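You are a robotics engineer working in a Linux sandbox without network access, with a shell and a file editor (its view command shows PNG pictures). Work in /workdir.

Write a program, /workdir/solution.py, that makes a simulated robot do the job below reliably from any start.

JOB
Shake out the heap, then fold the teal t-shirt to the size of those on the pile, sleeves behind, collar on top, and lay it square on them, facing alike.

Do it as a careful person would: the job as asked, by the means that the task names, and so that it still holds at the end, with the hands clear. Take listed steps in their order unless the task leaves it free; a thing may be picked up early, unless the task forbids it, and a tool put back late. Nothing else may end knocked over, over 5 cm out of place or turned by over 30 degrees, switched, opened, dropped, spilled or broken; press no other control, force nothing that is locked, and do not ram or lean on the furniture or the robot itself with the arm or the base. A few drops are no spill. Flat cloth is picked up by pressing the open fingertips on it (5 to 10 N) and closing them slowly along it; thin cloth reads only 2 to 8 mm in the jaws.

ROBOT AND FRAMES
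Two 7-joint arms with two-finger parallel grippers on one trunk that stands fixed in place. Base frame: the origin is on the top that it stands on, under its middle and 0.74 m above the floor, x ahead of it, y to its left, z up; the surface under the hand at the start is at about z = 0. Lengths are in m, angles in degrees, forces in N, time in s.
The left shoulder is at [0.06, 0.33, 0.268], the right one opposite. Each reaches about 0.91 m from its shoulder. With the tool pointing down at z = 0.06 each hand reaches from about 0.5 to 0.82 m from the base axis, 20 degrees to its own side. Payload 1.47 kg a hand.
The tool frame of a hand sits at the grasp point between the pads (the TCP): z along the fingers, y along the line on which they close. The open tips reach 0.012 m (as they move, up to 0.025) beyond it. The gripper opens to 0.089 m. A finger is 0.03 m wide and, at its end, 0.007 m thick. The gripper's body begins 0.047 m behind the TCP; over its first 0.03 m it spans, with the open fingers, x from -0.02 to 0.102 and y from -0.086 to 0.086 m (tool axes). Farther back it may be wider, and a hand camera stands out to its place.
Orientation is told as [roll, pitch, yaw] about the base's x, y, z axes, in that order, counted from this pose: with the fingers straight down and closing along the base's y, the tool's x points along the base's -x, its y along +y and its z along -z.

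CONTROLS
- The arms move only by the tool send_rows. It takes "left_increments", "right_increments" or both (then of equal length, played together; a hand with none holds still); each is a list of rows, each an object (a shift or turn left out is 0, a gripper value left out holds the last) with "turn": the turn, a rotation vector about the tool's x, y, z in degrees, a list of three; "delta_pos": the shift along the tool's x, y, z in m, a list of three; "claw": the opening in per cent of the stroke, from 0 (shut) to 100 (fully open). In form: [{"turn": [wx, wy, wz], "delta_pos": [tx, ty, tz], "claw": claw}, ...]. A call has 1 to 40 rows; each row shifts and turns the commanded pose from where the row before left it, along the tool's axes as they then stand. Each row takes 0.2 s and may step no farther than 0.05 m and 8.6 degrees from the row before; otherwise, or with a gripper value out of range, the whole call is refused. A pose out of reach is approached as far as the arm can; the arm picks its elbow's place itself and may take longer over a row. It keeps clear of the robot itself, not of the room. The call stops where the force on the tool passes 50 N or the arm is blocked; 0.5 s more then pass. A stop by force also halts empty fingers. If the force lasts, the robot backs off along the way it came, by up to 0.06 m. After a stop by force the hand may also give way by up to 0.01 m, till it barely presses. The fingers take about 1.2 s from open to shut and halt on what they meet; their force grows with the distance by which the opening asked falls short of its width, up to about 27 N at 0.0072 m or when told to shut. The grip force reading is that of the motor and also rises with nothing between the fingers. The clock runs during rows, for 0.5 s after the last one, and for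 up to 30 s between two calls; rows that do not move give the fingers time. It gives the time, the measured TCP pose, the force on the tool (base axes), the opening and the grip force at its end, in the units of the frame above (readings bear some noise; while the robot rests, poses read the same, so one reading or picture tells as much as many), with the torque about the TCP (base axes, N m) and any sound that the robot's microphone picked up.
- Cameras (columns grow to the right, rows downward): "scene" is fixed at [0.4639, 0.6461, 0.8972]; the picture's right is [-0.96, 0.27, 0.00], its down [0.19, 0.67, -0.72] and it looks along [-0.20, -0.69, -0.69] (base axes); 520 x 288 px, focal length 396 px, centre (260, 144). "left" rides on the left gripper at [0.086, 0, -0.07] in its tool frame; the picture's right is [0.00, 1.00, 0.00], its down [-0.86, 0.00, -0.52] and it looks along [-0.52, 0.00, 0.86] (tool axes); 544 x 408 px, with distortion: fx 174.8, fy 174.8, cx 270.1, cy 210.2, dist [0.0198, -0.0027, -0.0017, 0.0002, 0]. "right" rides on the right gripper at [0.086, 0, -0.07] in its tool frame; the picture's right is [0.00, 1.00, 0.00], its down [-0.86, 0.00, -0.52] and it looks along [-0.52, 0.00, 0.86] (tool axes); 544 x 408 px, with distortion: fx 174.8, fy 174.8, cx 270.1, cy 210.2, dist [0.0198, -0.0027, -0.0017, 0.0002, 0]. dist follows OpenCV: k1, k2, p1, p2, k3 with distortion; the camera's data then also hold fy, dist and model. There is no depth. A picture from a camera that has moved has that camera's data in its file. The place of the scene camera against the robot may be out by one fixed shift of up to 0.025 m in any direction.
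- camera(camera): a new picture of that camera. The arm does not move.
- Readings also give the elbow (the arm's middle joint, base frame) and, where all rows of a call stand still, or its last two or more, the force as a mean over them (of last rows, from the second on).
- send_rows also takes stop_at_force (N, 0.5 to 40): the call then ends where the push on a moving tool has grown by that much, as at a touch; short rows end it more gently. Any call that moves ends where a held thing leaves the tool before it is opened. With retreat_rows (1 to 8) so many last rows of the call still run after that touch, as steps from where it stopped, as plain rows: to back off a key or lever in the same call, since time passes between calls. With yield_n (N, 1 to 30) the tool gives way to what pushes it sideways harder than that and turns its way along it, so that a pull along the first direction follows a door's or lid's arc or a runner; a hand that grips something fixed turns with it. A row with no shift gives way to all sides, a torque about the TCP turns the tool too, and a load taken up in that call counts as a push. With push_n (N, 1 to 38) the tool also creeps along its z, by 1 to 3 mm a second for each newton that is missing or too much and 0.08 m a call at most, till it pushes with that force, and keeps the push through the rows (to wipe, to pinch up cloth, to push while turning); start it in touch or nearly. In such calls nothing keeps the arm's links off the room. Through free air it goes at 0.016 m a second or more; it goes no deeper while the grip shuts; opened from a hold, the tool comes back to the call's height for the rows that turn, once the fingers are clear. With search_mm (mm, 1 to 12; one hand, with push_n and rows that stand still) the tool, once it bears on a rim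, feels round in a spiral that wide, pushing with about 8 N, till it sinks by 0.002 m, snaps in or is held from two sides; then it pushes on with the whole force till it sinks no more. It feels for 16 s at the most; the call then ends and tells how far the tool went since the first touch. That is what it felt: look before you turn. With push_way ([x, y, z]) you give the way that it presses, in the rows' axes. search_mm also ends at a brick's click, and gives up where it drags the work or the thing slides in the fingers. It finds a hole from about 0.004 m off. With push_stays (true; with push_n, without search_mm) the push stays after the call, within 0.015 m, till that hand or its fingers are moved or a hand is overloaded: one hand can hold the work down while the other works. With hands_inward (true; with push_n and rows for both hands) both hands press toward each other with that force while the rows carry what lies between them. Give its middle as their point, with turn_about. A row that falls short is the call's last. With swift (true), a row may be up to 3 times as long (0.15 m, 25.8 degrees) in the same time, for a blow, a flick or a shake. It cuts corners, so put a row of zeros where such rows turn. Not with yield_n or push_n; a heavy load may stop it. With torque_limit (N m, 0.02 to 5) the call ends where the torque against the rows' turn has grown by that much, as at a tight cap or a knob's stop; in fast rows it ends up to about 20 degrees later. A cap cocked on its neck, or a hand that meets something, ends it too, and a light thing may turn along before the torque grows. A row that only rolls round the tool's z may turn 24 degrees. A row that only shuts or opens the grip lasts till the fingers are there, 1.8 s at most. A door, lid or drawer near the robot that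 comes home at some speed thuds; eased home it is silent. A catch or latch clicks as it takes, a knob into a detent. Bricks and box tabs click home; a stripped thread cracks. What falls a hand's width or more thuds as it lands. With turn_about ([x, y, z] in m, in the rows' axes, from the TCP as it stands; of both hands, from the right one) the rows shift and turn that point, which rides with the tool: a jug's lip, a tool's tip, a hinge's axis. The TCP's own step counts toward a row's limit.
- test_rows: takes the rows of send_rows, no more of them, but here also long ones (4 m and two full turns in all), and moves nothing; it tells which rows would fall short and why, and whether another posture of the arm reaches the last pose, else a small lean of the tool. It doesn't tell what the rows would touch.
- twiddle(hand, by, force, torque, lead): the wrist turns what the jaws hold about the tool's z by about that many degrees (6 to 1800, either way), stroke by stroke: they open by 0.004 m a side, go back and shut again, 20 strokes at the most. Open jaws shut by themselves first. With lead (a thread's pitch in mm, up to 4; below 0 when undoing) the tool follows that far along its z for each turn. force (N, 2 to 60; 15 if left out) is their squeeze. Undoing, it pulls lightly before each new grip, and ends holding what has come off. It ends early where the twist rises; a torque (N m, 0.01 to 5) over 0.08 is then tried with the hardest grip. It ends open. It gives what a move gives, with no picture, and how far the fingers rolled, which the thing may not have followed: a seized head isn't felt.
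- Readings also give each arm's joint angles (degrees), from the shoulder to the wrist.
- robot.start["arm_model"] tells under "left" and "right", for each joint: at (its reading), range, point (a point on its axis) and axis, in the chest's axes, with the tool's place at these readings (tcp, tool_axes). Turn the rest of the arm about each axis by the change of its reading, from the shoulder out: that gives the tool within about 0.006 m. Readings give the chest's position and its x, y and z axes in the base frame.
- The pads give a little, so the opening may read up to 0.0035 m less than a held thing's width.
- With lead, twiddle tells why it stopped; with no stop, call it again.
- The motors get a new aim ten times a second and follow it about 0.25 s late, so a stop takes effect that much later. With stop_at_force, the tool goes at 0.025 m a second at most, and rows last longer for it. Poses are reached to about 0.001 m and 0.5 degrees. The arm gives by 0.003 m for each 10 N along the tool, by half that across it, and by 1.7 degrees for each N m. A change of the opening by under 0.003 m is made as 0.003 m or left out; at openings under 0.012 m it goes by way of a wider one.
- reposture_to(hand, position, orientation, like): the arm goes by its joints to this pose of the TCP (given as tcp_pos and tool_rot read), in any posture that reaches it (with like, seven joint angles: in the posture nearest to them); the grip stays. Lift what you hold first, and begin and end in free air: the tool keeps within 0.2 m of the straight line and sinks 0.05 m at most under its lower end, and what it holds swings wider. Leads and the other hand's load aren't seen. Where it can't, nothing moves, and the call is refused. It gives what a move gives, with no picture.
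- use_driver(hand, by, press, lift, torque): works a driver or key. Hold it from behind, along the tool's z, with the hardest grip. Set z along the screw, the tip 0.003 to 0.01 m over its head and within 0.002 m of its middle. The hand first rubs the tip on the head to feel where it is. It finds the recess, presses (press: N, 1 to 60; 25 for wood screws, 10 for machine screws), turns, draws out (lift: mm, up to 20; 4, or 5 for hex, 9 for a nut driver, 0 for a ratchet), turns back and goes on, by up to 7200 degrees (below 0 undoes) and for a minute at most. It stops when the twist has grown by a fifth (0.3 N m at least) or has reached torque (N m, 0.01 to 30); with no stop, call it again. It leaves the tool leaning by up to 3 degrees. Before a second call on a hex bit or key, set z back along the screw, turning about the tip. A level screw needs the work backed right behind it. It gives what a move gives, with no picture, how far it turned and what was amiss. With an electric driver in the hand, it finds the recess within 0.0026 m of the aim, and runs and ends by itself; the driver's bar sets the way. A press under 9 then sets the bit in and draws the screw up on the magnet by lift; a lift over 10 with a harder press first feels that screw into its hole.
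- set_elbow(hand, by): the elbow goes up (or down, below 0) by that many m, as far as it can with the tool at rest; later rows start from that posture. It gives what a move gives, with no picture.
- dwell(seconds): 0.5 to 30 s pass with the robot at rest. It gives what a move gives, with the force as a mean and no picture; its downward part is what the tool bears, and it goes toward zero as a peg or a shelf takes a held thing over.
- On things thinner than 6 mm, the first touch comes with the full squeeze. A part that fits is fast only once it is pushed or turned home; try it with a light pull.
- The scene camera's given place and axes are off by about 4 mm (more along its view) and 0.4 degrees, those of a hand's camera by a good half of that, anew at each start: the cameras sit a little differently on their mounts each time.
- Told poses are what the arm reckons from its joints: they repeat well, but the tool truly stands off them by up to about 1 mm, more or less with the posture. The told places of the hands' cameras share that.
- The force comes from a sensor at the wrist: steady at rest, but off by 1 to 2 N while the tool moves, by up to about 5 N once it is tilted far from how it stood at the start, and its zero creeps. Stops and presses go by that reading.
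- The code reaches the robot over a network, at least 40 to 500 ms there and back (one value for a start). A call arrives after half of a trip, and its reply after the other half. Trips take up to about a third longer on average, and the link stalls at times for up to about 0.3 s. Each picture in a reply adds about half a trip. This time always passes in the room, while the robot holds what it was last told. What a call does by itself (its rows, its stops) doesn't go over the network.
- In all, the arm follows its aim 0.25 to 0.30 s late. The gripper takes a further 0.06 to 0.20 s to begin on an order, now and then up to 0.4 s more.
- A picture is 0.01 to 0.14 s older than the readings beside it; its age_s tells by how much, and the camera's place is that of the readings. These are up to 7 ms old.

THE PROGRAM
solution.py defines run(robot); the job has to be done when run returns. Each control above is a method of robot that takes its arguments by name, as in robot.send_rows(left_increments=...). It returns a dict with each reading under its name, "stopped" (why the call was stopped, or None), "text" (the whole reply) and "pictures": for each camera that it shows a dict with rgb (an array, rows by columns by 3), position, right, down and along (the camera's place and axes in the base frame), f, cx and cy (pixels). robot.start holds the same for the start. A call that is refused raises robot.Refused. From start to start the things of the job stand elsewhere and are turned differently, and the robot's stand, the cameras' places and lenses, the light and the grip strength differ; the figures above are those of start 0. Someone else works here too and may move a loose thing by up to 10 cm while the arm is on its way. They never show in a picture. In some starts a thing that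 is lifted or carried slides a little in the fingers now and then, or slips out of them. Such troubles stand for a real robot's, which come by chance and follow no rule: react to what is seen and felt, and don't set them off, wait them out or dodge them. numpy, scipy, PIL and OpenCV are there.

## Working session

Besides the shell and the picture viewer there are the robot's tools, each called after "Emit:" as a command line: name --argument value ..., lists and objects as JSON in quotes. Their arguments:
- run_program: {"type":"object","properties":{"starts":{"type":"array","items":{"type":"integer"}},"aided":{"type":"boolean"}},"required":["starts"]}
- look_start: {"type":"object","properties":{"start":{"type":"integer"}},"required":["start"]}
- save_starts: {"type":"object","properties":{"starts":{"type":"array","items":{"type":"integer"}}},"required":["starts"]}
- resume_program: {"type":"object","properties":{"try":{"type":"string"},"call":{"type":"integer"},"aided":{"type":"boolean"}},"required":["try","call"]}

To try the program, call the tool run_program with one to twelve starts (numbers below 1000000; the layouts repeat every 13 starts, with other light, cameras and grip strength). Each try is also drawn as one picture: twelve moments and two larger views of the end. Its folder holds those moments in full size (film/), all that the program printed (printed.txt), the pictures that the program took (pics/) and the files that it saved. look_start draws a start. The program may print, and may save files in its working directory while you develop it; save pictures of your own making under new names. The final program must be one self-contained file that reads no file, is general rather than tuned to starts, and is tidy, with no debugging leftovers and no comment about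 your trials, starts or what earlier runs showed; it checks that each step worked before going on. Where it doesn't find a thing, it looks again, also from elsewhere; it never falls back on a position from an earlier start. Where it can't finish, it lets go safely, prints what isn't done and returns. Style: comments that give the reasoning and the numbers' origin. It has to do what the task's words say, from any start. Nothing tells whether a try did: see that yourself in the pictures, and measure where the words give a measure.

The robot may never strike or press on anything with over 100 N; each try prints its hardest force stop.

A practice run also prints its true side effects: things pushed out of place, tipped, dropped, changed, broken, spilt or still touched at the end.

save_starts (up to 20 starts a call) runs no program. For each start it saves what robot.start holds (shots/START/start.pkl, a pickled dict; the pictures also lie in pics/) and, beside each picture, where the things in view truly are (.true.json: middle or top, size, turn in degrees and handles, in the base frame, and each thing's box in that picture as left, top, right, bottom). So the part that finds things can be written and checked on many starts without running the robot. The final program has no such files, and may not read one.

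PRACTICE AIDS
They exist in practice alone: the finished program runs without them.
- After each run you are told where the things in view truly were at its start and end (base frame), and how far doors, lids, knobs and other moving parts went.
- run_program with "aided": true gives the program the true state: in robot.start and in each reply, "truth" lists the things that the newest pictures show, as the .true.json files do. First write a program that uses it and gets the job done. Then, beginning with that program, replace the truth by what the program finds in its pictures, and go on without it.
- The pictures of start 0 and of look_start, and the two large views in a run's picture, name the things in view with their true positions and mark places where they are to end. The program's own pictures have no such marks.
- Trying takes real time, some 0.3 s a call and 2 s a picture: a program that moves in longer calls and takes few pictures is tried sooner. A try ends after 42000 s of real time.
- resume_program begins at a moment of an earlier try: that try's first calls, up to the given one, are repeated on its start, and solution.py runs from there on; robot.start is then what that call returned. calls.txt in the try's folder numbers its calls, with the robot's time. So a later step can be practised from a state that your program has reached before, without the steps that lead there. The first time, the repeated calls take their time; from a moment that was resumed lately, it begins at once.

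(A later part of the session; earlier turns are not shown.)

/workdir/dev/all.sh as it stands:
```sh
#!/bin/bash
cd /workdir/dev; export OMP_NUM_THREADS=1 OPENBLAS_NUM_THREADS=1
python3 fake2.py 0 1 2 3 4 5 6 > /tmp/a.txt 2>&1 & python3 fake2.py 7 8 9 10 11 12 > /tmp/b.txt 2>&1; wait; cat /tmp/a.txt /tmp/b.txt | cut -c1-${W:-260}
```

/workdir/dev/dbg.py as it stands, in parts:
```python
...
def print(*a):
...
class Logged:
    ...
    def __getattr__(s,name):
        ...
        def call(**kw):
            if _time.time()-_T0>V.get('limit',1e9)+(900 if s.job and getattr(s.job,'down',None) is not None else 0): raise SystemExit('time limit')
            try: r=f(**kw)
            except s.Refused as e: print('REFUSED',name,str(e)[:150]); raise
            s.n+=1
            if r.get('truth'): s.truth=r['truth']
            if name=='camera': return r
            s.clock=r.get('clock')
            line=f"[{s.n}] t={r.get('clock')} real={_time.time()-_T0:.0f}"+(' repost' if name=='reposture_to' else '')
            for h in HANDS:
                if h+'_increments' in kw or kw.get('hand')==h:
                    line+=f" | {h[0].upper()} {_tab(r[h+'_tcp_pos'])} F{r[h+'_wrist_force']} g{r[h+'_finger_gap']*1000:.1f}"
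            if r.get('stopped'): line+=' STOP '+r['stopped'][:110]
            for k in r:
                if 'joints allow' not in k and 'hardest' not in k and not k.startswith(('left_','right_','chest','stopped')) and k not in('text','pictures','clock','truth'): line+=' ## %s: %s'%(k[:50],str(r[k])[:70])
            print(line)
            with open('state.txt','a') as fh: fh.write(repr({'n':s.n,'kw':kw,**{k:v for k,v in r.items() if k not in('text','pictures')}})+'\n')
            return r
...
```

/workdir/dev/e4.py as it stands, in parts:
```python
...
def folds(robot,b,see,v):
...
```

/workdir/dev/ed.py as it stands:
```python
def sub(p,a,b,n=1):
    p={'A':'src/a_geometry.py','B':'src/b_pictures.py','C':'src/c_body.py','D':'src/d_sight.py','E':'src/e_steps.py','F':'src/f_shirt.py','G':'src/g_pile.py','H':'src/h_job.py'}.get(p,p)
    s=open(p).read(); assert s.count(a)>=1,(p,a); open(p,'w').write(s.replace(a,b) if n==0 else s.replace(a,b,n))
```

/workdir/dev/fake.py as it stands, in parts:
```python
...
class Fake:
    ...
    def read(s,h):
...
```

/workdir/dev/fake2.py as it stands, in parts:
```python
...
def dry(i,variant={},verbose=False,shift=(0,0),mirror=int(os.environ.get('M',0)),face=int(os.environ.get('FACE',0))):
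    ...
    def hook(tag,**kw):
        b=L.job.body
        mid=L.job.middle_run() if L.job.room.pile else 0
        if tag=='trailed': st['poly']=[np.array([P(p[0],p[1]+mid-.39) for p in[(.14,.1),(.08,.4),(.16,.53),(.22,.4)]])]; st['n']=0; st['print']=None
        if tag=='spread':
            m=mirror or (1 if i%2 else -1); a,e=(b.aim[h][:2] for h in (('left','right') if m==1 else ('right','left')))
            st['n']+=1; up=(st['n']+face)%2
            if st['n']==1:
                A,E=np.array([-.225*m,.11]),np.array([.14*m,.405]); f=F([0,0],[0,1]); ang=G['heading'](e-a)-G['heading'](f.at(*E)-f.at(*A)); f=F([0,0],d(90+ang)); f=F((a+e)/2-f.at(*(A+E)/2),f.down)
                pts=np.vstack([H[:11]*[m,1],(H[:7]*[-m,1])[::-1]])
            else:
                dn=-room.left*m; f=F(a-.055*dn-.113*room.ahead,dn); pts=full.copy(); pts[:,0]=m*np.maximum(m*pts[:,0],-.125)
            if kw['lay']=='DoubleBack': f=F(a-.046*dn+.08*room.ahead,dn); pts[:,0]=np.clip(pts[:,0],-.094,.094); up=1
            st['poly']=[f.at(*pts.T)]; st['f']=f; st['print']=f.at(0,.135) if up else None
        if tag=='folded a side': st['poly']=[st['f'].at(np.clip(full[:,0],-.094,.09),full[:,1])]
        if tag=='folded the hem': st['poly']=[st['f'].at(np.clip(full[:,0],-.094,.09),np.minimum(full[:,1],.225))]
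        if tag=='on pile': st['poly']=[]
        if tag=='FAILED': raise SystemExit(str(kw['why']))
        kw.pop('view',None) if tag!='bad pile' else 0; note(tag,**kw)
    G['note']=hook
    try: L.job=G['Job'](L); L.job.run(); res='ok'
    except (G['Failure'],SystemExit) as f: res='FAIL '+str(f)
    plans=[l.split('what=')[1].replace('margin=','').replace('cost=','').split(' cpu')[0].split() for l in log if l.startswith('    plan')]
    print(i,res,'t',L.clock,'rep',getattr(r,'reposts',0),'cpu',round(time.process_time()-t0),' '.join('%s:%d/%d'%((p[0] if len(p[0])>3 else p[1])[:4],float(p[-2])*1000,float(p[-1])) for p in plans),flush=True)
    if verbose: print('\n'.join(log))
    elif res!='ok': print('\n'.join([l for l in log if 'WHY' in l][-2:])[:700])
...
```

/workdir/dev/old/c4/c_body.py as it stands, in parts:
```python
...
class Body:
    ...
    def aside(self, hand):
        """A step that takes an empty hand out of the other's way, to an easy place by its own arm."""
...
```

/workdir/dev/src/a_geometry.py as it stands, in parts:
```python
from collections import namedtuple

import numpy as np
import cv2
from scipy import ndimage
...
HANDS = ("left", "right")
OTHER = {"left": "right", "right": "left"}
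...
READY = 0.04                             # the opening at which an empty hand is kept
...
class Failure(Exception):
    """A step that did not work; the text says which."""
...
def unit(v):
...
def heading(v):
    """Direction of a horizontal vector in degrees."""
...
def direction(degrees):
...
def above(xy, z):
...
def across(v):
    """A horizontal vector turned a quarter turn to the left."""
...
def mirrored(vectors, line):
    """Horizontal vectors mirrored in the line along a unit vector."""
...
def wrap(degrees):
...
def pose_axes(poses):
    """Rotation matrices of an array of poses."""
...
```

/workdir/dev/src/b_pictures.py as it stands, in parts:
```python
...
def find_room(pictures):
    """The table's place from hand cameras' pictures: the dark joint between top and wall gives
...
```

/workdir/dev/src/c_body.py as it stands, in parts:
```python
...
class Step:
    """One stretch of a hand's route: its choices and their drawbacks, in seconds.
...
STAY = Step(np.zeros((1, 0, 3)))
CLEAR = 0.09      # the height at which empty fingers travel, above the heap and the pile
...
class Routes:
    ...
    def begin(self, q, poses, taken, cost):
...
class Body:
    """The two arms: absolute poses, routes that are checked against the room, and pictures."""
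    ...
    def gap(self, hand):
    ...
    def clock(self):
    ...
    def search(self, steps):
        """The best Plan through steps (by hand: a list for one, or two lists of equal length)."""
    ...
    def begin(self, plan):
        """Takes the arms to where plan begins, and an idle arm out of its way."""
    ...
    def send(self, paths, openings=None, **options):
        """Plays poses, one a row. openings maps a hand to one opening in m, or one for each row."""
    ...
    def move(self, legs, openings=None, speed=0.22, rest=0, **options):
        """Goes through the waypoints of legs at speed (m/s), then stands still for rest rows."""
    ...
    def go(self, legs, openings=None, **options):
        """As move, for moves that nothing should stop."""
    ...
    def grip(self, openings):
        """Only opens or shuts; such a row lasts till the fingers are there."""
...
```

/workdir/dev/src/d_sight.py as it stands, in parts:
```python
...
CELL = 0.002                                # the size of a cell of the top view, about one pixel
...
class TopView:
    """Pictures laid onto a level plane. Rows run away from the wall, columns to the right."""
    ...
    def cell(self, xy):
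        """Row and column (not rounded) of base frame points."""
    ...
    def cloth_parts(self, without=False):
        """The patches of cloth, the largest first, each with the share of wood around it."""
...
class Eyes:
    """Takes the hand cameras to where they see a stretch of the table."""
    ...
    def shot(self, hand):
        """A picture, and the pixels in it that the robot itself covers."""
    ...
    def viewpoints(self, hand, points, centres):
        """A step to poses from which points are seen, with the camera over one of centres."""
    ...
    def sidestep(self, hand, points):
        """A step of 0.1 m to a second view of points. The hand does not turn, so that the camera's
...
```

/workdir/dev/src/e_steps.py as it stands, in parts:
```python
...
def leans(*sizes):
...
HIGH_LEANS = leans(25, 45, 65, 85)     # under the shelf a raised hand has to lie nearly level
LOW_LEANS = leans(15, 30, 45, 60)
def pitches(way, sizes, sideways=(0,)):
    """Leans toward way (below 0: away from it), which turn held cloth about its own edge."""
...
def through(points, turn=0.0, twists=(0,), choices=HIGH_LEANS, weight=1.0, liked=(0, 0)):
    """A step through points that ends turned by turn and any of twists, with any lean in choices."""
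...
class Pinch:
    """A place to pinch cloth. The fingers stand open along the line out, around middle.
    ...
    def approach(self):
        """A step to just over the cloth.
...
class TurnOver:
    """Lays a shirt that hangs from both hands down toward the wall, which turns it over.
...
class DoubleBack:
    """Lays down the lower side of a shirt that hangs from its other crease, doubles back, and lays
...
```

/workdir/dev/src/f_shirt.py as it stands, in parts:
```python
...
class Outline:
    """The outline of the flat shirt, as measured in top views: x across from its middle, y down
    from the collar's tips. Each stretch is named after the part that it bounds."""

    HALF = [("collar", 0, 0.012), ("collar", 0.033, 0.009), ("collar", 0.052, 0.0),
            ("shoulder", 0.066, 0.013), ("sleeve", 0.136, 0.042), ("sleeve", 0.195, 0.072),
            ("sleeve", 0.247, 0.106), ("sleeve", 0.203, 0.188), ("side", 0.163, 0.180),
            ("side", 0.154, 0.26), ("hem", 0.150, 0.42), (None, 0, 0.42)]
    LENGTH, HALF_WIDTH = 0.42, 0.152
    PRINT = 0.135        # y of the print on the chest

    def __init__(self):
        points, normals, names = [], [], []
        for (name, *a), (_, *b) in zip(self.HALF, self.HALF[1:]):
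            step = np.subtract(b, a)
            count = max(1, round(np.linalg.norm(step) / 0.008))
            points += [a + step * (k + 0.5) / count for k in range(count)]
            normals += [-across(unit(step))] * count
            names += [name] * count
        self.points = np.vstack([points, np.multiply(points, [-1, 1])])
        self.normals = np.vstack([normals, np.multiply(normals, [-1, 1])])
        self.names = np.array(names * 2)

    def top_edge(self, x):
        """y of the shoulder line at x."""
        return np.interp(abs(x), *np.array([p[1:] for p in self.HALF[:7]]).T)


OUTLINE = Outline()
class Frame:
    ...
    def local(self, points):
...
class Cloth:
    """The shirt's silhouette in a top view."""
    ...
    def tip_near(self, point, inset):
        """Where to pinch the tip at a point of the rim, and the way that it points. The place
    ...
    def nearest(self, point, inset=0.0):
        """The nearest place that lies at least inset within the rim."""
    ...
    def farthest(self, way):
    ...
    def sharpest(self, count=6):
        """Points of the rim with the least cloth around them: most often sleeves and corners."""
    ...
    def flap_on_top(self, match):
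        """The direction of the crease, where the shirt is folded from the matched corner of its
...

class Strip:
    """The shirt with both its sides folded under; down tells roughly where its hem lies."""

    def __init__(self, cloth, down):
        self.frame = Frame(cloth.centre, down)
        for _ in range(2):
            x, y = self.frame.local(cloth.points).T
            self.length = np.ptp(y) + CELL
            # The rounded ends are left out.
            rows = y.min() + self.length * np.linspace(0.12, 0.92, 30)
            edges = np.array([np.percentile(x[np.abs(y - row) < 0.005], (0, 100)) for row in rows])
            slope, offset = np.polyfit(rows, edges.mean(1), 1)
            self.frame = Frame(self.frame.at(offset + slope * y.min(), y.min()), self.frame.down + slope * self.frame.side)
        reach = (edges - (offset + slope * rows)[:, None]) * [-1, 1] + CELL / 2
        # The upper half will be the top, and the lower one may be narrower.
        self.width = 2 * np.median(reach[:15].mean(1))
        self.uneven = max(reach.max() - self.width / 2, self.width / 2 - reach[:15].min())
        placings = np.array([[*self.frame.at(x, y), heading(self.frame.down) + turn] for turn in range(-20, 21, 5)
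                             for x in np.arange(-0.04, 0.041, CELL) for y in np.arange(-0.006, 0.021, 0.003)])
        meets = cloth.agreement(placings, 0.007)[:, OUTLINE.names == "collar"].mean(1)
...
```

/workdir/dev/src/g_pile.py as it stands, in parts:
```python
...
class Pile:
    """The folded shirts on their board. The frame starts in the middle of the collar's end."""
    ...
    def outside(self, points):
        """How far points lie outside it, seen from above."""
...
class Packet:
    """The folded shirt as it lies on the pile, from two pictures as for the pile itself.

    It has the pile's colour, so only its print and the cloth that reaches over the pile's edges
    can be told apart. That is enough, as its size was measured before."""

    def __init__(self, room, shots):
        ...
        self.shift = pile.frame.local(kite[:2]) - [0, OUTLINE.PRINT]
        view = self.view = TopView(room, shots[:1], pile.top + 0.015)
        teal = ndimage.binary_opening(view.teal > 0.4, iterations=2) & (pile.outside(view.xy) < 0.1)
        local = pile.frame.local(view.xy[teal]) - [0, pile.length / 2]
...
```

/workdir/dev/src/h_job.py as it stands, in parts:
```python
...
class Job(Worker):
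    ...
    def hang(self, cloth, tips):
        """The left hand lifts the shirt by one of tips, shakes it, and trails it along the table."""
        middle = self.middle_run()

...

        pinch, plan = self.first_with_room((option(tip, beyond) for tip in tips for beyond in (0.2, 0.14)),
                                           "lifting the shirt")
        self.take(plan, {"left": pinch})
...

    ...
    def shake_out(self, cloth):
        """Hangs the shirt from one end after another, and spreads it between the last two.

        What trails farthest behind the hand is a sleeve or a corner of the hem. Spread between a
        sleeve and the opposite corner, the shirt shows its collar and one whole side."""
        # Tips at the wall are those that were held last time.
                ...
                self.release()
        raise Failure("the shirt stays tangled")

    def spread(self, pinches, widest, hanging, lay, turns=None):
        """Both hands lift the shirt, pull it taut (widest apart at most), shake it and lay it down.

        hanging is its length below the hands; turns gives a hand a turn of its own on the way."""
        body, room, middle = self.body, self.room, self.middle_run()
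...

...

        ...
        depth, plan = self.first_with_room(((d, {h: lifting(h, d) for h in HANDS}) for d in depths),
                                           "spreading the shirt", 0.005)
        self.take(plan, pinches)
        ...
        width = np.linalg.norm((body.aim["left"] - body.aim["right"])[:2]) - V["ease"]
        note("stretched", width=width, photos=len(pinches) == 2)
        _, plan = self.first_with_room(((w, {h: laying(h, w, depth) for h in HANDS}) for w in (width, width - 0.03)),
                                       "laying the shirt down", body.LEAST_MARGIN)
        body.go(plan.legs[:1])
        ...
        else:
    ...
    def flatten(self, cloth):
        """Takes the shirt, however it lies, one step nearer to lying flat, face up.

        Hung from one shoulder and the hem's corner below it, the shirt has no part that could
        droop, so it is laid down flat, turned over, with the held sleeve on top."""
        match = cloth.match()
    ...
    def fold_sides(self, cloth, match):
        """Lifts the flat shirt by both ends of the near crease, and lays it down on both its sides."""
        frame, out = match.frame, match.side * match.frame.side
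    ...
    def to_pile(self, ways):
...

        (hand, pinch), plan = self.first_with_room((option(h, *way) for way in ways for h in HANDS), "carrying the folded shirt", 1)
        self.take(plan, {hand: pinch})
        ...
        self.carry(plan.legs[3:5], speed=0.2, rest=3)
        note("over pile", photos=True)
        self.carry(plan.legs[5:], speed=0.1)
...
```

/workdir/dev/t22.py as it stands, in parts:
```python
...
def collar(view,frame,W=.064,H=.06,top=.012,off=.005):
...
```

View /workdir/dev/m.png

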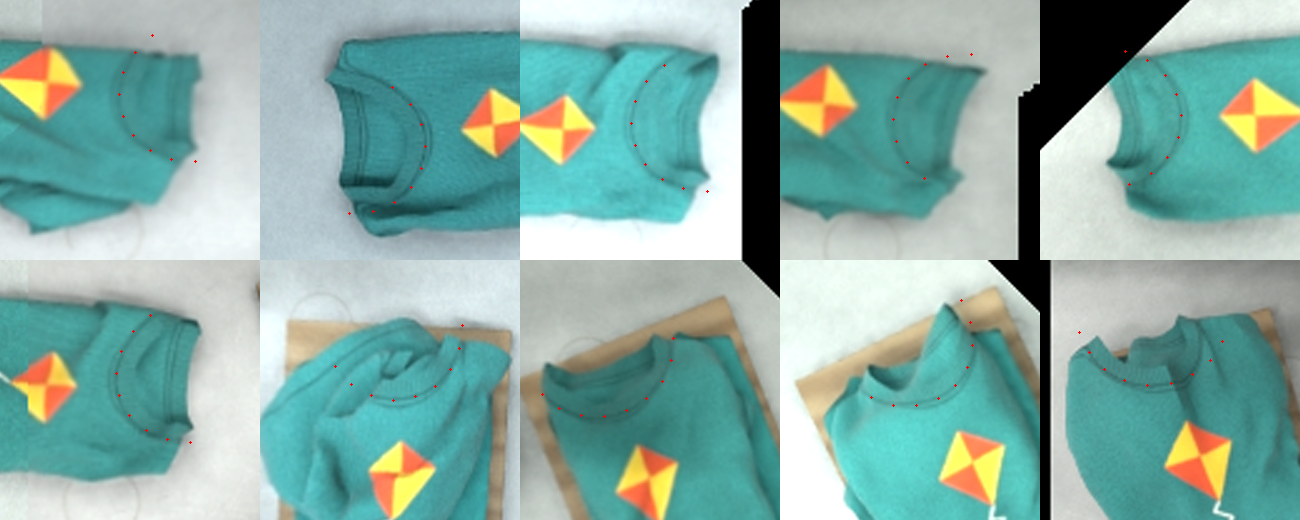

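```bash
cd /workdir/dev; python3 - <<'E'
from ed import sub
import re
s=open('src/f_shirt.py').read()
i=s.index('        placings = np.array([[*self.frame.at(x, y)')
s=s[:i]+'''        self.collar = collar_place(TopView(cloth.view.room, cloth.view.shots, 0.018), self.frame)
'''
s=s.replace('''class Strip:''','''def collar_place(view, frame):
    """The neck's place in frame, if the collar's front seam shows near its origin; else None.

    The seam is an arc of 0.056 m about the neck, a tenth darker than the cloth beside it."""
    light = np.log(view.rgb[..., 1] + np.float32(5))
    places = np.mgrid[-0.046:0.047:CELL, -0.024:0.049:CELL].reshape(2, -1).T
    arc = direction(np.linspace(25, 155, 25)).T

    def along(radius):
        rows, columns = view.cell(frame.at(*(places[:, None] + radius * arc).T)).astype(np.float32).T
        return cv2.remap(light, columns, rows, cv2.INTER_LINEAR)

    dark = np.max([np.clip((along(r - 0.005) + along(r + 0.005)) / 2 - along(r), -0.08, 0.08).mean(1)
                   for r in (0.051, 0.056, 0.061)], 0)
    note("collar", dark=dark.max())
    return places[dark.argmax()] if dark.max() > 0.035 else None


class Strip:''')
open('src/f_shirt.py','w').write(s)
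sub('G','''        view = self.view = TopView(room, shots[:1], pile.top + 0.015)
''','''        view = self.view = TopView(room, shots[:1], pile.top + 0.018)
        self.collar = collar_place(view, pile.frame)
''')
sub('G','so only its print and the cloth that reaches over the pile\'s edges\n    can be told apart.','so only its print, its collar and the cloth that reaches over the\n    pile\'s edges can be told apart.')
E
cat > src/h_worker.py <<'E'


# ---------------------------------------------------------------- looking, taking and letting go

SIDES = {"left": -1, "right": 1}           # which way each hand lies along the table
ANY_TWIST = (0, -30, 30, -60, 60, 90)
V = dict(opening=0.04, taper=0.013, narrower=0.016, extra=0.012, pitch=30, bow=0.0, relay=0, patience=900)


def note(*args, **more):
    pass


class Worker:
    """What all steps of the job are made of."""

    def __init__(self, robot):
        self.room = find_room([robot.start["pictures"][h] for h in HANDS])
        self.body = Body(robot, self.room)
        self.eyes = Eyes(self.body)
        self.misses = 0

    def spot(self, depth, run, z):
        return above(self.room.place(depth, run), z)

    def area(self, depths, runs):
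        return np.array([self.room.place(d, r) for d in np.linspace(*depths, 5) for r in np.linspace(*runs, 7)])

    def middle_run(self):
        """Where the shirt is worked on: between the arms, as far as the pile allows."""
        between = np.mean([self.room.run(arm.base) for arm in self.body.arms.values()])
        return np.clip(min(between, self.room.run(self.room.pile.corners()).min() - 0.25), 0.33, 0.47)

    def look(self, areas, roam=0.09):
        """Pictures of an area for each hand, from at most roam beside its middle."""
        shifts = roam * np.array([a * self.room.ahead + b * self.room.left for a in (-1, 0, 1) for b in (-1, 0, 1)])
        steps = {h: [self.eyes.viewpoints(h, points, points.mean(0) + shifts)] for h, points in areas.items()}
        self.body.begin(self.body.plan(steps, "a look"))
        return [self.eyes.shot(h) for h in areas]

    def halves(self, attempt):
        """The table's halves, to be looked at from another place at each attempt."""
        depths = [(0.1, 0.55), (0.02, 0.35), (0.25, 0.6)][attempt]
        return {"left": self.area(depths, (0.1, 0.55)), "right": self.area(depths, (0.62, 1.08))}

    def find_shirt(self, depths=(0.02, 0.45), roam=0.09, height=0.004):
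        """The shirt as it lies beside the pile, or None. Where it is not seen whole, the free hands
        look from elsewhere."""
        middle = self.middle_run()
        areas = {h: self.area(depths, (middle - side * 0.09, middle + side * 0.28)) for h, side in SIDES.items()}
        for attempt in range(3):
            shots = self.look({h: a for h, a in areas.items() if h not in self.body.holding}, roam)
            view = TopView(self.room, shots, height)
            parts = [mask for mask, wood in view.cloth_parts(self.room.pile.outside(view.xy) < 0.012) if wood < 0.2]
            areas, roam = self.halves(attempt), 0.09
            if parts:
                cloth = Cloth(view, parts[0])
                around = ndimage.binary_dilation(cloth.mask, iterations=3) & ~cloth.mask
                note("view", view=view, cloth=cloth, seen=view.seen[around].mean())
                if view.seen[around].mean() > (0.6 if self.body.holding else 0.97) or attempt == 2:
                    return cloth
                some = cloth.points[::len(cloth.points) // 30]
                areas = {h: some + 0.08 * (1 + attempt) * side * -self.room.left for h, side in SIDES.items()}
        return None

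    def find_pile(self):
        """Measures the pile from above, searching the table for it where need be."""
        corners = self.room.pile.corners() if self.room.pile else None
        for attempt in range(3):
            if corners is None:
                view = TopView(self.room, self.look(self.halves(attempt)), 0.04)
                on_wood = [mask for mask, wood in view.cloth_parts() if wood > 0.2]
                if not on_wood:
                    continue
                corners = cv2.boxPoints(cv2.minAreaRect(view.xy[on_wood[0]].astype(np.float32)))
            try:
                self.room.pile = Pile(self.room, self.look_down_on(corners, 1.3))
                note("pile", pile=self.room.pile)
                return self.room.pile
            except Failure as failure:
                note("no pile", why=failure)
                corners = None
        raise Failure("the pile was not found")

    def look_down_on(self, corners, scale):
        """Pictures of a rectangle enlarged by scale: from straight above, and from a little aside."""
        body, middle = self.body, corners.mean(0)
        rim = np.vstack(np.linspace(corners, np.roll(corners, 1, 0), 4)) - middle
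        # An arm moves most freely about 0.4 m from its base.
        hand = min(HANDS, key=lambda h: abs(np.linalg.norm(middle - body.arms[h].base) - 0.4))
        shots = self.look({hand: middle + np.vstack([rim * size for size in np.linspace(1.1, scale, 3)])}, 0.025)
        plan = body.plan({hand: [self.eyes.sidestep(hand, middle + np.vstack([0.3 * rim, 0.7 * rim]))]}, "a second look")
        body.begin(plan)
        body.go(plan.legs, rest=1)
        return shots + [self.eyes.shot(hand)]

    def inset(self):
        """How far within an edge to pinch: half the opening and a little, more after a miss."""
        return 0.021 + 0.004 * (self.misses % 3)

    def take(self, plan, pinches):
        """Goes to the pinches with which plan begins, presses with 8 N and closes the fingers slowly."""
        body = self.body
        body.begin(plan)
        body.go(plan.legs[:1], {h: p.opening for h, p in pinches.items()})
        # Four rows pass till the fingers bear on the cloth. Rows that stand still would each wait
        # for the fingers, so the hand rubs to and fro by a millimetre.
        shut = np.concatenate([np.zeros(3), np.linspace(0, 1, 7), np.ones(2)])
        rub = 0.0006 * (-1) ** np.arange(len(shut))
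        paths = {}
        for hand, pinch in pinches.items():
            closing = pose_axes(body.aim[hand])[:2, 1]
            inward = -closing * np.sign(closing @ pinch.out)
            paths[hand] = np.tile(body.aim[hand], (len(shut), 1))
            paths[hand][:, :2] += np.outer(shut * pinch.reach, inward) + np.outer(rub, across(inward))
            body.taken_at[hand] = body.aim[hand]
        body.holding |= set(pinches)
        body.send(paths, {h: p.opening * (1 - shut) for h, p in pinches.items()}, push_n=8)
        if any(body.gap(h) > 0.012 for h in pinches):
            body.grip({h: 0 for h in pinches})
        self.check_hold(Missed)
        self.misses = 0

    def check_hold(self, failure=Failure):
        # Empty jaws read 0, and a single sheet pinched double 1.6 mm.
        for hand in self.body.holding:
            if self.body.gap(hand) < 0.0006:
                raise failure(f"the {hand} hand holds no cloth")

    def carry(self, legs, **options):
        self.body.go(legs, **options)
        self.check_hold()

    def shake(self, leg):
        """Plays each of a leg's waypoints as one swift row."""
        stopped = self.body.send({h: np.vstack([way, way[-1]]) for h, way in leg.items()}, swift=True)
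        if stopped:
            raise Failure(stopped)
        self.check_hold()

    def release(self, hands=HANDS):
        """Opens the hands that hold, and draws them back out of the cloth and up."""
        body, steps = self.body, {}
        for hand in sorted(body.holding & set(hands)):
            back = body.aim[hand][:3] - 0.03 * pose_axes(body.aim[hand])[:, 2]
            ends = np.array([above(shift, z) for shift in leans(0.03, 0.06) for z in (CLEAR, CLEAR + 0.06)])
            steps[hand] = [Step([[back, above(back[:2] + end[:2], max(back[2], end[2]))] for end in ends],
                                20 * (np.linalg.norm(ends[:, :2], axis=1) - ends[:, 2]))]
        if steps:
            # Fingers that opened wide at once would shove the cloth.
            body.grip({h: min(READY, body.gap(h) + 0.018) for h in steps})
            body.holding -= set(steps)
            body.move(body.search(steps).legs)
            body.grip({h: READY for h in steps})

    def let_go(self):
        """Lowers whatever is held onto the free part of the table, and opens the hands."""
        body = self.body
        self.release([h for h in HANDS if body.gap(h) < 0.0006])
        raised = [h for h in HANDS if h in body.holding and body.aim[h][2] > 0.12]
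        for depth in (0.18, 0.28) if raised else ():
            plan = body.search({h: [through([self.spot(depth, np.clip(self.room.run(body.aim[h]), 0.2, 0.58), 0.08)],
                                            0, range(-120, 121, 60), LOW_LEANS, 0.1)] for h in raised})
            if plan.margin >= body.LEAST_MARGIN:
                with suppress(Failure):
                    body.begin(plan)
                    body.go(plan.legs)
                    break
        self.release()

    def first_with_room(self, options, what, enough=0.008):
        """The first of options (pairs of a label and steps) that leaves enough room, or else the
        cheapest; gives its label and plan."""
        found = []
        for label, steps in options:
            plan = self.body.search(steps)
            note("plan", what=what, margin=plan.margin, cost=plan.cost)
            if plan.margin >= enough:
                return label, plan
            if plan.margin >= self.body.LEAST_MARGIN:
                found.append((label, plan))
        if not found:
            raise Failure(f"the arms have no room for {what}")
        return min(found, key=lambda f: f[1].cost)
E
rm src/h_job.py; cat > src/i_job.py <<'E'


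# ---------------------------------------------------------------- the job

class Job(Worker):
    """Shakes the shirt out, lays it flat, folds its sides under, and halves it on the way to the pile.

    Each stage first looks whether the stage before has worked, then does its part, and returns
    the next stage."""

    def __init__(self, robot):
        super().__init__(robot)
        self.turnings = 0        # since the shirt was last shaken out
        self.setbacks = 0
        self.to_hem = None       # the way from the collar to the hem, once the sides are folded
        self.allowance = V["extra"]

    # ---- shaking out

    def hang(self, cloth, tips):
        """The left hand lifts the shirt by one of tips, shakes it, and trails it along the table."""
        middle = self.middle_run()

        def option(tip, beyond):
            grasp, out = cloth.tip_near(tip, self.inset())
            pinch = Pinch(grasp, across(out), READY, twists=ANY_TWIST, surface=0.006)
            # The shirt is 0.5 m long from corner to corner.
            top = self.spot(0.17, middle + beyond, 0.5)

            def to(point, choices=HIGH_LEANS, weight=0.2):
                return through([point], 0, (-90, 0, 90), choices, weight)

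            return pinch, {"left": [
                pinch.approach(),
                through([above(0.7 * grasp + 0.3 * self.room.place(0.17, middle), 0.22)], 0, (-50, 0, 50), HIGH_LEANS, 0.3),
                to(self.spot(0.17, middle, 0.42)), to(top), Step([[top - [0, 0, 0.11], top] * 3]),
                to(self.spot(0.16, middle - 0.05, 0.27)), to(self.spot(0.15, middle - 0.29, 0.03), LOW_LEANS, 0.5)]}

        pinch, plan = self.first_with_room((option(tip, beyond) for tip in tips for beyond in (0.2, 0.14)),
                                           "lifting the shirt")
        self.take(plan, {"left": pinch})
        self.carry(plan.legs[1:4], speed=0.35)
        self.shake(plan.legs[4])
        note("hung")
        self.carry(plan.legs[5:], speed=0.3)
        note("trailed")

    def shake_out(self, cloth):
        """Hangs the shirt from one end after another, and spreads it between the last two.

        What trails farthest behind the hand is a sleeve or a corner of the hem. Spread between a
        sleeve and the opposite corner, the shirt shows its collar and one whole side."""
        self.turnings = 0
        # Tips at the wall are those that were held last time, and one that gave trouble is passed over.
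        tips = sorted(cloth.sharpest(), key=lambda tip: self.room.depth(tip) < 0.14)[self.setbacks % 3:]
        for _ in range(4):
            if not self.body.holding:
                self.hang(cloth, tips)
            cloth = self.find_shirt((0.03, 0.3))
            if cloth is None:
                break
            end = cloth.farthest(-self.room.left)
            # From a true end it trails 0.37 m or more.
            length = np.linalg.norm(end - self.body.aim["left"][:2])
            note("length", length=length)
            if length > 0.36:
                grasp, out = cloth.tip_near(end, self.inset())
                try:
                    self.spread({"right": Pinch(grasp, across(out), twists=ANY_TWIST, surface=0.005)}, 0.47, TurnOver(0.3))
                    return self.flatten
                except Missed:
                    self.misses += 1
                    self.release(["right"])
            else:
                tips = sorted(cloth.sharpest(), key=lambda tip: self.room.run(tip) < self.room.run(end) - 0.06)
                self.release()
        raise Failure("the shirt stays tangled")

    def spread(self, pinches, widest, lay, turns=None):
        """Both hands lift the shirt, pull it taut (widest apart at most), shake it and lay it down.

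        turns gives a hand a turn of its own on the way."""
        body, room = self.body, self.room
        held = {h: pinches[h].point if h in pinches else body.aim[h][:2] for h in HANDS}
        width = min(widest, np.linalg.norm(held["left"] - held["right"]))
        turns = {h: wrap(heading(room.left) - heading(held["left"] - held["right"]) + (turns or {}).get(h, 0))
                 for h in HANDS}
        twists, high = (-35, 0, 35), lay.hanging + 0.035

        def place(hand, width, middle, depth, z):
            return self.spot(depth, middle + SIDES[hand] * width / 2, z)

        def laying(hand, width, middle, depth):
            at = partial(place, hand, width, middle)
            *ways, last = ([at(*point) for point in stretch] for stretch in lay.way(hand, depth))
            return ([Step([[at(depth, high)]]), Step([[at(depth - 0.06, high - 0.01), at(depth, high)] * 2]),
                     Step([[at(depth, lay.hanging + 0.012)]])]
                    + [through(way, turns[hand], twists, HIGH_LEANS, 0.7) for way in ways]
                    + [through(last, turns[hand], (-20, 0, 20), LOW_LEANS, 4, lay.pitch * room.ahead)])

        def lifting(hand, middle, depth):
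            top = place(hand, width, middle, depth, high)
            return [pinches[hand].approach() if hand in pinches else STAY,
                    through([above(0.6 * held[hand] + 0.4 * top[:2], 0.2)], 0.4 * turns[hand], twists, HIGH_LEANS, 0.3),
                    through([top], turns[hand], twists, HIGH_LEANS, 0.5),
                    *laying(hand, max(width, widest - 0.04), middle, depth)]

        site, plan = self.first_with_room(((s, {h: lifting(h, *s) for h in HANDS}) for s in self.sites(lay.start)),
                                          "spreading the shirt", 0.004)
        self.take(plan, pinches)
        self.carry(plan.legs[1:3], speed=0.3)
        for apart in np.arange(widest, width + 0.005, -0.03):
            plan = body.search({h: [Step([[place(h, apart, *site, high)]])] for h in HANDS})
            if plan.margin >= body.LEAST_MARGIN:
                body.move(plan.legs, speed=0.025, stop_at_force=2.5)
                break
        # Cloth that is laid down stretched would spring back into folds.
        width = np.linalg.norm((body.aim["left"] - body.aim["right"])[:2]) - 0.015
        note("stretched", width=width, site=np.round(site, 3), start=lay.start)
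        _, plan = self.first_with_room(((w, {h: laying(h, w, *site) for h in HANDS}) for w in (width, width - 0.03)),
                                       "laying the shirt down", body.LEAST_MARGIN)
        body.go(plan.legs[:1])
        self.shake(plan.legs[1])
        self.carry(plan.legs[2:3], speed=0.03)      # slowly, while the swinging dies down
        note("still", photos=len(pinches) == 2)
        self.carry(plan.legs[3:], speed=lay.speed)
        note("spread", lay=type(lay).__name__)
        self.release()

    def sites(self, start):
        """Runs and depths at which both hands might hold the shirt up, the best for start first."""
        room, middle = self.room, self.middle_run()
        shifts = [0, -0.035] + [0.035] * (middle + 0.3 < room.run(room.pile.corners()).min())
        # The hanging shirt has to stay in front of the post or an arm that stands between the hands.
        columns = [np.zeros(2)] + [arm.base for arm in self.body.arms.values()]
        start = min([start] + [room.depth(c) - 0.085 for c in columns if abs(room.run(c) - middle) < 0.2])
        return [(middle + shift, start - less) for less in (0, 0.025, 0.05, 0.09) for shift in shifts]

    # ---- laying it flat

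    def flatten(self):
        """Takes the shirt, however it lies, one step nearer to lying flat, face up."""
        cloth = self.find_shirt()
        if cloth is None or self.room.run(cloth.centre) > self.middle_run() + 0.17:
            return self.fetch(cloth)
        match = cloth.match()
        frame, side, parts = match.frame, match.side, match.parts
        note("match", cloth=cloth, match=match)
        face_up = cloth.print is not None and np.linalg.norm(frame.local(cloth.print) - [0, OUTLINE.PRINT]) < 0.05
        # The outline meets a tangle's rim by up to 0.46; a true match shows its collar, and its
        # sleeve or else its side.
        known = (match.score > 0.48 and parts["collar"] + parts["sleeve"] > 1.05
                 or cloth.area > 0.088 and parts["collar"] > 0.7 and parts["side"] > 0.55)
        self.turnings += 1
        if cloth.area < 0.062 or self.turnings > 7 or not (match.score > 0.42 if face_up else known and cloth.print is None):
            return self.shake_out(cloth)
        corner = cloth.corner(side * frame.side, frame.down)
        off = np.abs(frame.local(corner.tip) - [side * OUTLINE.HALF_WIDTH, OUTLINE.LENGTH + 0.005])
        square = abs(corner.out @ corner.down) < 0.22 and np.linalg.norm(cloth.nearest(corner.tip) - corner.tip) < 0.012
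        # With one sleeve on top, the flat shirt covers 0.12 square metres.
        smooth = cloth.area > (0.11 if self.turnings < 4 else 0.1) and parts["shoulder"] > 0.55
        if face_up and square and smooth and np.all(off < [0.045, 0.027]):
            return self.fold_sides(cloth, match, corner)
        return self.turn_over(cloth, match)

    def turn_over(self, cloth, match):
        """Hung from one shoulder and the hem's corner below it, the shirt has no part that could
        droop, so it is laid down flat, turned over, with the held sleeve on top."""
        frame = match.frame
        tip = cloth.nearest(frame.at(match.side * (OUTLINE.HALF_WIDTH + 0.03), OUTLINE.LENGTH + 0.04))
        # Where the hem lies folded over on top, the fingers catch that flap, which runs mirrored.
        crease = cloth.flap_on_top(match)
        down = frame.down if crease is None else mirrored(frame.down, crease)
        note("flap", top=crease is not None)
        hem = Pinch(cloth.tip_near(tip, self.inset() - 0.003)[0], across(down), twists=(0, -20, 20, -40, 40), surface=0.005)
        # The shoulder is taken so far out that the sleeve does not come to cover the print.
        x, at_hem = 0.125, self.hand_toward(frame.down)
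        self.spread({at_hem: hem, OTHER[at_hem]: self.shoulder_pinch(cloth, match, x)},
                    0.37, TurnOver(OUTLINE.HALF_SPAN + x), {at_hem: heading(frame.down) - heading(down)})
        return self.flatten

    def hand_toward(self, way):
        return "left" if way @ self.room.left > 0 else "right"

    def shoulder_pinch(self, cloth, match, x):
        frame = match.frame
        edge = cloth.edge(frame.at(match.side * x, OUTLINE.top_edge(x)), -frame.down, 0.025)
        return Pinch(cloth.nearest(edge + (self.inset() + 0.003) * frame.down, 0.016), frame.side, twists=(0, -15, 15))

    # ---- folding

    def strip_width(self):
        """The width to fold to: less than the pile's, as the creases ease when the shirt is carried."""
        return self.room.pile.width - V["narrower"]

    def fold_sides(self, cloth, match, corner):
        """Lifts the flat shirt by both ends of the near crease, and lays it down on both its sides."""
        at_hem = self.hand_toward(match.frame.down)
        # The creases run together a little toward the hem, which must not show at the end, and
        # each takes up 0.006 m of cloth in its bend.
        widths = {OTHER[at_hem]: self.strip_width(), at_hem: self.strip_width() - 2 * V["taper"]}
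        x = {h: width / 2 + 0.006 for h, width in widths.items()}
        hem = cloth.edge(corner.tip - (OUTLINE.HALF_WIDTH - x[at_hem]) * corner.out, corner.down, 0.03)
        self.spread({at_hem: Pinch(hem - self.inset() * corner.down, corner.out, twists=(0, -15, 15)),
                     OTHER[at_hem]: self.shoulder_pinch(cloth, match, x[OTHER[at_hem]])}, 0.38,
                    DoubleBack(OUTLINE.HALF_SPAN + max(x.values()), {h: w + self.allowance for h, w in widths.items()}))
        self.to_hem = self.room.left * -SIDES[at_hem]
        return self.stack

    def unfold(self, cloth):
        """Lifts a badly folded strip by the ends of its near edge, so that it falls open again."""
        room = self.room
        tips = {h: cloth.farthest(unit(-room.ahead - side * room.left)) for h, side in SIDES.items()}
        self.spread({h: Pinch(cloth.nearest(tip, self.inset()), room.ahead, twists=(0, -15, 15), surface=0.005)
                     for h, tip in tips.items()}, 0.38, TurnOver(OUTLINE.HALF_SPAN + self.strip_width() / 2))
        self.turnings = 0
        return self.flatten

    def stack(self):
        """Lifts the strip by its middle, which folds the hem behind, and lays it on the pile."""
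        cloth = self.find_shirt((0.07, 0.33), 0.03, 0.009)
        if cloth is None or cloth.print is None:
            return self.flatten
        strip = Strip(cloth, self.to_hem)
        note("measure", width=strip.width, length=strip.length, uneven=strip.uneven, collar=strip.collar)
        if strip.length < 0.38 or strip.width > 0.25:
            return self.flatten
        faults = [abs(strip.width - self.strip_width()), strip.uneven, OUTLINE.LENGTH + 0.005 - strip.length,
                  0.025 if strip.collar is None else abs(strip.collar[0])]
        if max(faults) > (0.018 if self.body.clock() < V["patience"] / 2 else 0.03):
            return self.unfold(cloth)
        pile, opening = self.find_pile(), V["opening"]
        # The upper half has to cover the hem.
        fold = max(pile.length - 0.002, strip.length / 2 + 0.005)
        hanging = fold - opening / 2
        # Let go, the cloth that was in the jaws reaches 0.04 m beyond their tips.
        end = pile.frame.at(0, (pile.length + hanging - 0.04) / 2)
        self.last = hanging, end
        self.to_pile(Pinch(strip.frame.at(0, fold), strip.frame.down, opening, surface=0.006), hanging, 0, end, pile.frame.down)
        return self.inspect

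    # ---- onto the pile, and off it again

    def round_base(self, hand, start, end):
        """Three places on the way from start to end that keep hanging cloth off the arm's own base."""
        base = self.body.arms[hand].base
        away = np.linspace(start, end, 5)[1:-1] - base
        return base + away * np.maximum(1, 0.25 / np.linalg.norm(away, axis=1))[:, None]

    def to_pile(self, pinch, hanging, peel, end, onward):
        """Carries the shirt, hanging so far below the fingers, and lays it down onward to end."""
        top, out = self.room.pile.top, pinch.out
        turn = wrap(heading(onward) - heading(out))
        start, over = pinch.point - peel * hanging * out, end - hanging * onward
        high, floor = top + hanging + 0.035, pinch.surface - 0.006

        def to(points, z, share, weight=0.5, liked=0):
            way = direction(heading(out) + share * turn)
            choices = pitches(way, range(-60, 61, 15), (-22, -10, 0, 10, 22))
            step = through([above(p, z) for p in points], share * turn, (0,), choices, weight, liked * way)
            # A lean to the side would hang the shirt askew.
            return Step(step.choices, step.costs + (choices @ across(way) / 15) ** 2)

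        def steps(hand):
            via = self.round_base(hand, start, over) if not peel else np.linspace(start, over, 3)
            return {hand: [pinch.approach(), to([pinch.point - 0.6 * peel * hanging * out], floor + hanging / 2, 0),
                           to([start], floor + hanging + 0.035, 0), to(via[:2], high, 0.5), to([via[2], over], high, 1),
                           to([over], high - 0.025, 1),
                           to([(over + end) / 2 + V["bow"] * onward], top + hanging / 2 + 0.02 + V["bow"], 1, 1, -V["pitch"] / 2),
                           to([end], top + 0.03, 1, 3, -V["pitch"])]}

        near = [h for h in HANDS if np.linalg.norm(end - self.body.arms[h].base) < 0.8]
        hand, plan = self.first_with_room(((h, steps(h)) for h in near), "carrying the folded shirt", 1)
        note("leans", hand=hand, leans=[np.round([l[hand][-1, 4:] @ w, l[hand][-1, 4:] @ across(w)]).astype(int).tolist() for l, w in zip(plan.legs, [out] * 3 + [unit(out + onward)] + [onward] * 4)])
        self.take(plan, {hand: pinch})
        self.carry(plan.legs[1:3], speed=0.14)
        self.carry(plan.legs[3:5], speed=0.2)
        self.carry(plan.legs[5:6], speed=0.025)      # slowly, while the swinging dies down
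        note("over pile", photos=True)
        self.carry(plan.legs[6:], speed=0.1)
        note("on pile", photos=True)
        self.release()

    def inspect(self):
        """Looks whether the shirt lies neatly on the pile."""
        pile = self.room.pile
        shots = self.look_down_on(pile.corners(), 1.5)
        note("end", view=TopView(self.room, shots, 0.065))
        packet = Packet(self.room, shots)
        note("packet", thickness=packet.thickness, shift=packet.shift.round(3), collar=packet.collar, overhang=packet.overhang.ravel().round(3))
        if V["relay"] > 0:
            V["relay"] -= 1
            hanging, end = self.last
            pinch = Pinch(end + 0.03 * pile.frame.down, pile.frame.down, 0.05, one_sided=True, surface=pile.top + 0.012)
            self.to_pile(pinch, hanging, 1, end, pile.frame.down)
            return self.inspect
        if packet.collar is not None and abs(packet.collar[0]) < 0.025 and packet.overhang.max() < 0.025 and packet.thickness > 0.008:
            return None
        if self.body.clock() > V["patience"]:
            return None
        return self.fetch(None)

    def fetch(self, cloth):
        """Brings the shirt back between the arms: from where cloth lies, or else from the pile."""
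        room, pile = self.room, self.room.pile
        goal = room.place(0.2, self.middle_run() - 0.05)
        places = [pile.middle + 0.03 * self.misses * direction(130 * self.misses)] if cloth is None else [
            cloth.nearest(cloth.centre, 0.03), cloth.nearest(goal, 0.03)]

        def option(hand, place):
            pinch = Pinch(place, room.left, READY, twists=ANY_TWIST, surface=0.008 + pile.top * (pile.outside(place) == 0))
            way = [[above(place, 0.28)], [above(p, 0.3) for p in self.round_base(hand, place, goal)]]
            return (hand, pinch), {hand: [pinch.approach()] + [through(w, 0, (-60, 0, 60), HIGH_LEANS, 0.3) for w in way]
                                   + [through([above(goal, 0.08)], 0, (-90, 0, 90), LOW_LEANS, 0.3)]}

        (hand, pinch), plan = self.first_with_room((option(h, p) for p in places for h in HANDS[::-1]), "fetching the shirt")
        self.take(plan, {hand: pinch})
        self.carry(plan.legs[1:])
        note("fetched", photos=True)
        self.release()
        return self.flatten

    def run(self):
        self.body.grip({h: READY for h in HANDS})
        self.find_pile()
        stage = self.flatten
        while stage and self.setbacks < 12 and self.body.clock() < 1500:
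            try:
                stage = stage()
            except Missed as failure:
                note("MISSED", why=failure)
                self.misses += 1
                self.setbacks += 1
                self.let_go()
            except Failure as failure:
                note("FAILED", why=failure)
                self.setbacks += 1
                self.turnings += 2
                self.let_go()
                stage = self.flatten
E
sed -i "s#'H':'src/h_job.py'#'H':'src/h_worker.py','I':'src/i_job.py'#" ed.py
python3 - <<'E'
from ed import sub
sub('A','from collections import namedtuple\n','from collections import namedtuple\nfrom contextlib import suppress\nfrom functools import partial\n')
sub('F','    LENGTH, HALF_WIDTH = 0.42, 0.152\n','    LENGTH, HALF_WIDTH = 0.42, 0.152\n    HALF_SPAN = 0.235    # from the middle to a cuff, less the cloth that a pinch takes up\n')
sub('I','[0.035] * (middle + 0.3 < room.run(room.pile.corners()).min())','([0.035] if middle + 0.3 < room.run(room.pile.corners()).min() else [])')
sub('dbg.py',"getattr(s.job,'down',None)","getattr(s.job,'to_hem',None)")
sub('fake2.py',"pts[:,0]=np.clip(pts[:,0],-.094,.094)","pts[:,0]=np.clip(pts[:,0],-.085,.085)")
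sub('fake2.py',"    G['note']=hook","    G['note']=hook; G['collar_place']=lambda v,f:np.array([st.pop('bad',0),.01])")
sub('fake2.py',"        if tag=='on pile': st['poly']=[]","""        if tag=='on pile':
            st['poly']=[]; st['print']=None
            if os.environ.get('REDO') and not st.get('redone'): st['bad']=.04; st['redone']=1
        if tag=='spread' and kw['lay']=='DoubleBack' and os.environ.get('REDO') and not st.get('refolded'): st['bad']=.04; st['refolded']=1
        if tag=='fetched': st['poly']=[np.array([P(p[0],p[1]+mid-.39) for p in[(.14,.3),(.08,.4),(.16,.53),(.26,.4)]])]""")
sub('fake2.py',"    if verbose:","    print('    ',' '.join(l.split('site=')[1].replace('start=','').replace('0.','.') for l in log if 'site=' in l),[l.split('leans=')[1].replace(' ','') for l in log if 'leans=' in l][:1]) if os.environ.get('SITE') else 0\n    if verbose:")
E
time SITE=1 ./all.sh
```

```text
0 ok t 189.6 rep 39 cpu 15 lift:26/6 spre:8/18 layi:10/10 spre:6/16 layi:11/10 spre:7/25 layi:7/11 spre:24/25 layi:25/12 carr:2/20
     [.4  .36] .360 [.4   .419] .420 [.4   .419] .420 [.4   .252] .252 ['[[0,0],[-60,0],[-60,0],[0,-22],[0,0],[0,0],[15,0],[30,-10]]']
1 ok t 197.2 rep 45 cpu 17 lift:30/8 spre:16/8 layi:16/5 spre:16/25 layi:16/8 spre:3/17 spre:15/15 layi:15/7 spre:10/17 layi:10/10 carr:29/10 carr:13/8
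     [.403 .36 ] .360 [.403 .387] .420 [.368 .387] .420 [.403 .252] .252 ['[[0,12],[0,12],[-15,12],[-15,12],[-15,12],[0,12],[15,12],[15,12]]']
2 ok t 182.3 rep 35 cpu 13 lift:17/11 spre:22/21 layi:22/16 spre:8/20 layi:8/10 spre:26/21 layi:26/8 spre:21/23 layi:22/11 carr:24/10
     [.391 .36 ] .360 [.391 .415] .420 [.391 .415] .420 [.391 .252] .252 ['[[0,12],[0,12],[15,12],[0,2],[0,12],[0,12],[30,13],[45,3]]']
3 ok t 186.1 rep 37 cpu 14 lift:16/14 spre:12/22 layi:11/9 spre:8/17 layi:8/10 spre:13/25 layi:13/7 spre:24/27 layi:25/13 carr:28/4
     [.401 .36 ] .360 [.401 .42 ] .420 [.401 .42 ] .420 [.401 .252] .252 ['[[0,-12],[0,-12],[-15,-12],[0,-12],[0,-12],[0,-12],[-15,-12],[-30,-13]]']
4 ok t 190.6 rep 41 cpu 14 lift:9/36 spre:6/21 layi:20/11 spre:7/19 layi:7/12 spre:7/25 layi:7/10 spre:22/27 layi:23/13 carr:4/26
     [.402 .36 ] .360 [.402 .403] .420 [.402 .403] .420 [.402 .252] .252 ['[[0,-12],[-59,-14],[-59,-14],[-15,-12],[0,-12],[0,-12],[29,-23],[44,-23]]']
5 FAIL the arms are in each other's way t 21.6 rep 15 cpu 5 
      []
  WHY noway left [ 52. -64.  28. 152.  23.  75.   8.] [  0. -20.   0. 145.   0.  55.   0.] [48. 52. 54. 55. 57. 59. 61. 62. 64.] [211. 210. 206. 198. 187. 173. 155. 134. 111.] [  5. -39. -63. -59. -24.  16.  27.  21.  15.]
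  WHY noway left [ 52. -64.  28. 152.  23.  75.   8.] [ -4. -36.   0. 137.  -0.  79.  74.] [48. 54. 58. 61. 39. 35. 34. 36. 40.] [211. 220. 227. 232. 235. 237. 236. 234. 230.] [  5. -34. -60. -69. -43.   6.  43.  36.  30.]
6 ok t 188.0 rep 37 cpu 15 lift:15/10 spre:9/24 layi:14/11 spre:6/26 layi:5/10 spre:4/28 spre:14/28 layi:14/7 spre:20/34 layi:23/13 carr:18/9
     [.392 .36 ] .360 [.392 .399] .420 [.357 .399] .420 [.392 .252] .252 ['[[0,12],[0,12],[15,12],[0,2],[-30,13],[-15,12],[0,12],[15,2]]']
7 ok t 179.4 rep 38 cpu 16 lift:19/17 spre:6/17 layi:5/13 spre:16/21 layi:16/7 spre:16/15 layi:16/7 spre:26/14 layi:25/6 carr:3/33 carr:18/11
     [.47 .36] .360 [.47  .402] .420 [.47  .402] .420 [.47  .252] .252 ['[[0,12],[0,12],[0,12],[15,22],[29,23],[29,23],[44,13],[44,13]]']
8 ok t 177.7 rep 35 cpu 16 lift:25/14 spre:11/18 layi:11/11 spre:3/16 spre:9/15 layi:9/8 spre:14/18 layi:14/7 spre:24/21 layi:24/10 carr:3/14 carr:26/11
     [.453 .36 ] .360 [.418 .42 ] .420 [.453 .42 ] .420 [.453 .252] .252 ['[[0,-12],[-30,-13],[0,-12],[0,-12],[0,-12],[0,-12],[0,-12],[30,-13]]']
9 ok t 178.9 rep 37 cpu 15 lift:19/21 spre:19/15 layi:6/7 spre:7/20 layi:7/12 spre:12/24 layi:12/9 spre:24/28 layi:24/13 carr:20/18 carr:30/7
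     [.402 .36 ] .360 [.402 .399] .420 [.402 .399] .420 [.402 .252] .252 ['[[0,-12],[0,-12],[-15,-12],[-15,-12],[-15,-12],[-15,-12],[0,-12],[30,-13]]']
10 ok t 179.7 rep 35 cpu 16 lift:6/23 lift:6/22 lift:14/15 spre:14/19 layi:14/12 spre:6/24 layi:6/9 spre:6/25 layi:14/8 spre:18/25 layi:18/13 carr:10/16 carr:24/7
     [.383 .36 ] .360 [.383 .42 ] .420 [.383 .42 ] .420 [.383 .252] .252 ['[[0,0],[0,0],[0,0],[0,-10],[-15,0],[-15,0],[0,0],[15,0]]']
11 ok t 188.1 rep 37 cpu 29 lift:18/12 spre:4/24 spre:4/23 spre:2/33 spre:4/24 spre:4/23 spre:4/30 spre:4/25 spre:4/24 spre:4/25 spre:4/26 spre:4/23 spre:4/27 layi:10/13 spre:2/26 spre:5/28 layi:5/12 spre:10/26 layi:11/11 spre:15/30 layi:15/16 carr:3/33
     [.329 .36 ] .360 [.329 .403] .420 [.364 .403] .420 [.364 .252] .252 ['[[0,36],[51,43],[51,43],[26,38],[26,38],[26,38],[52,32],[54,20]]']
12 ok t 180.5 rep 33 cpu 14 lift:16/15 spre:4/21 spre:6/27 layi:5/18 spre:6/24 layi:6/11 spre:6/25 layi:6/10 spre:11/26 layi:11/14 carr:30/9
     [.358 .36 ] .360 [.393 .411] .420 [.393 .411] .420 [.393 .252] .252 ['[[0,-12],[-30,-13],[0,-12],[0,-12],[-15,-12],[-15,-12],[-15,-12],[-15,-12]]']
real	1m47.352s
user	3m16.413s
sys	0m3.764s
```

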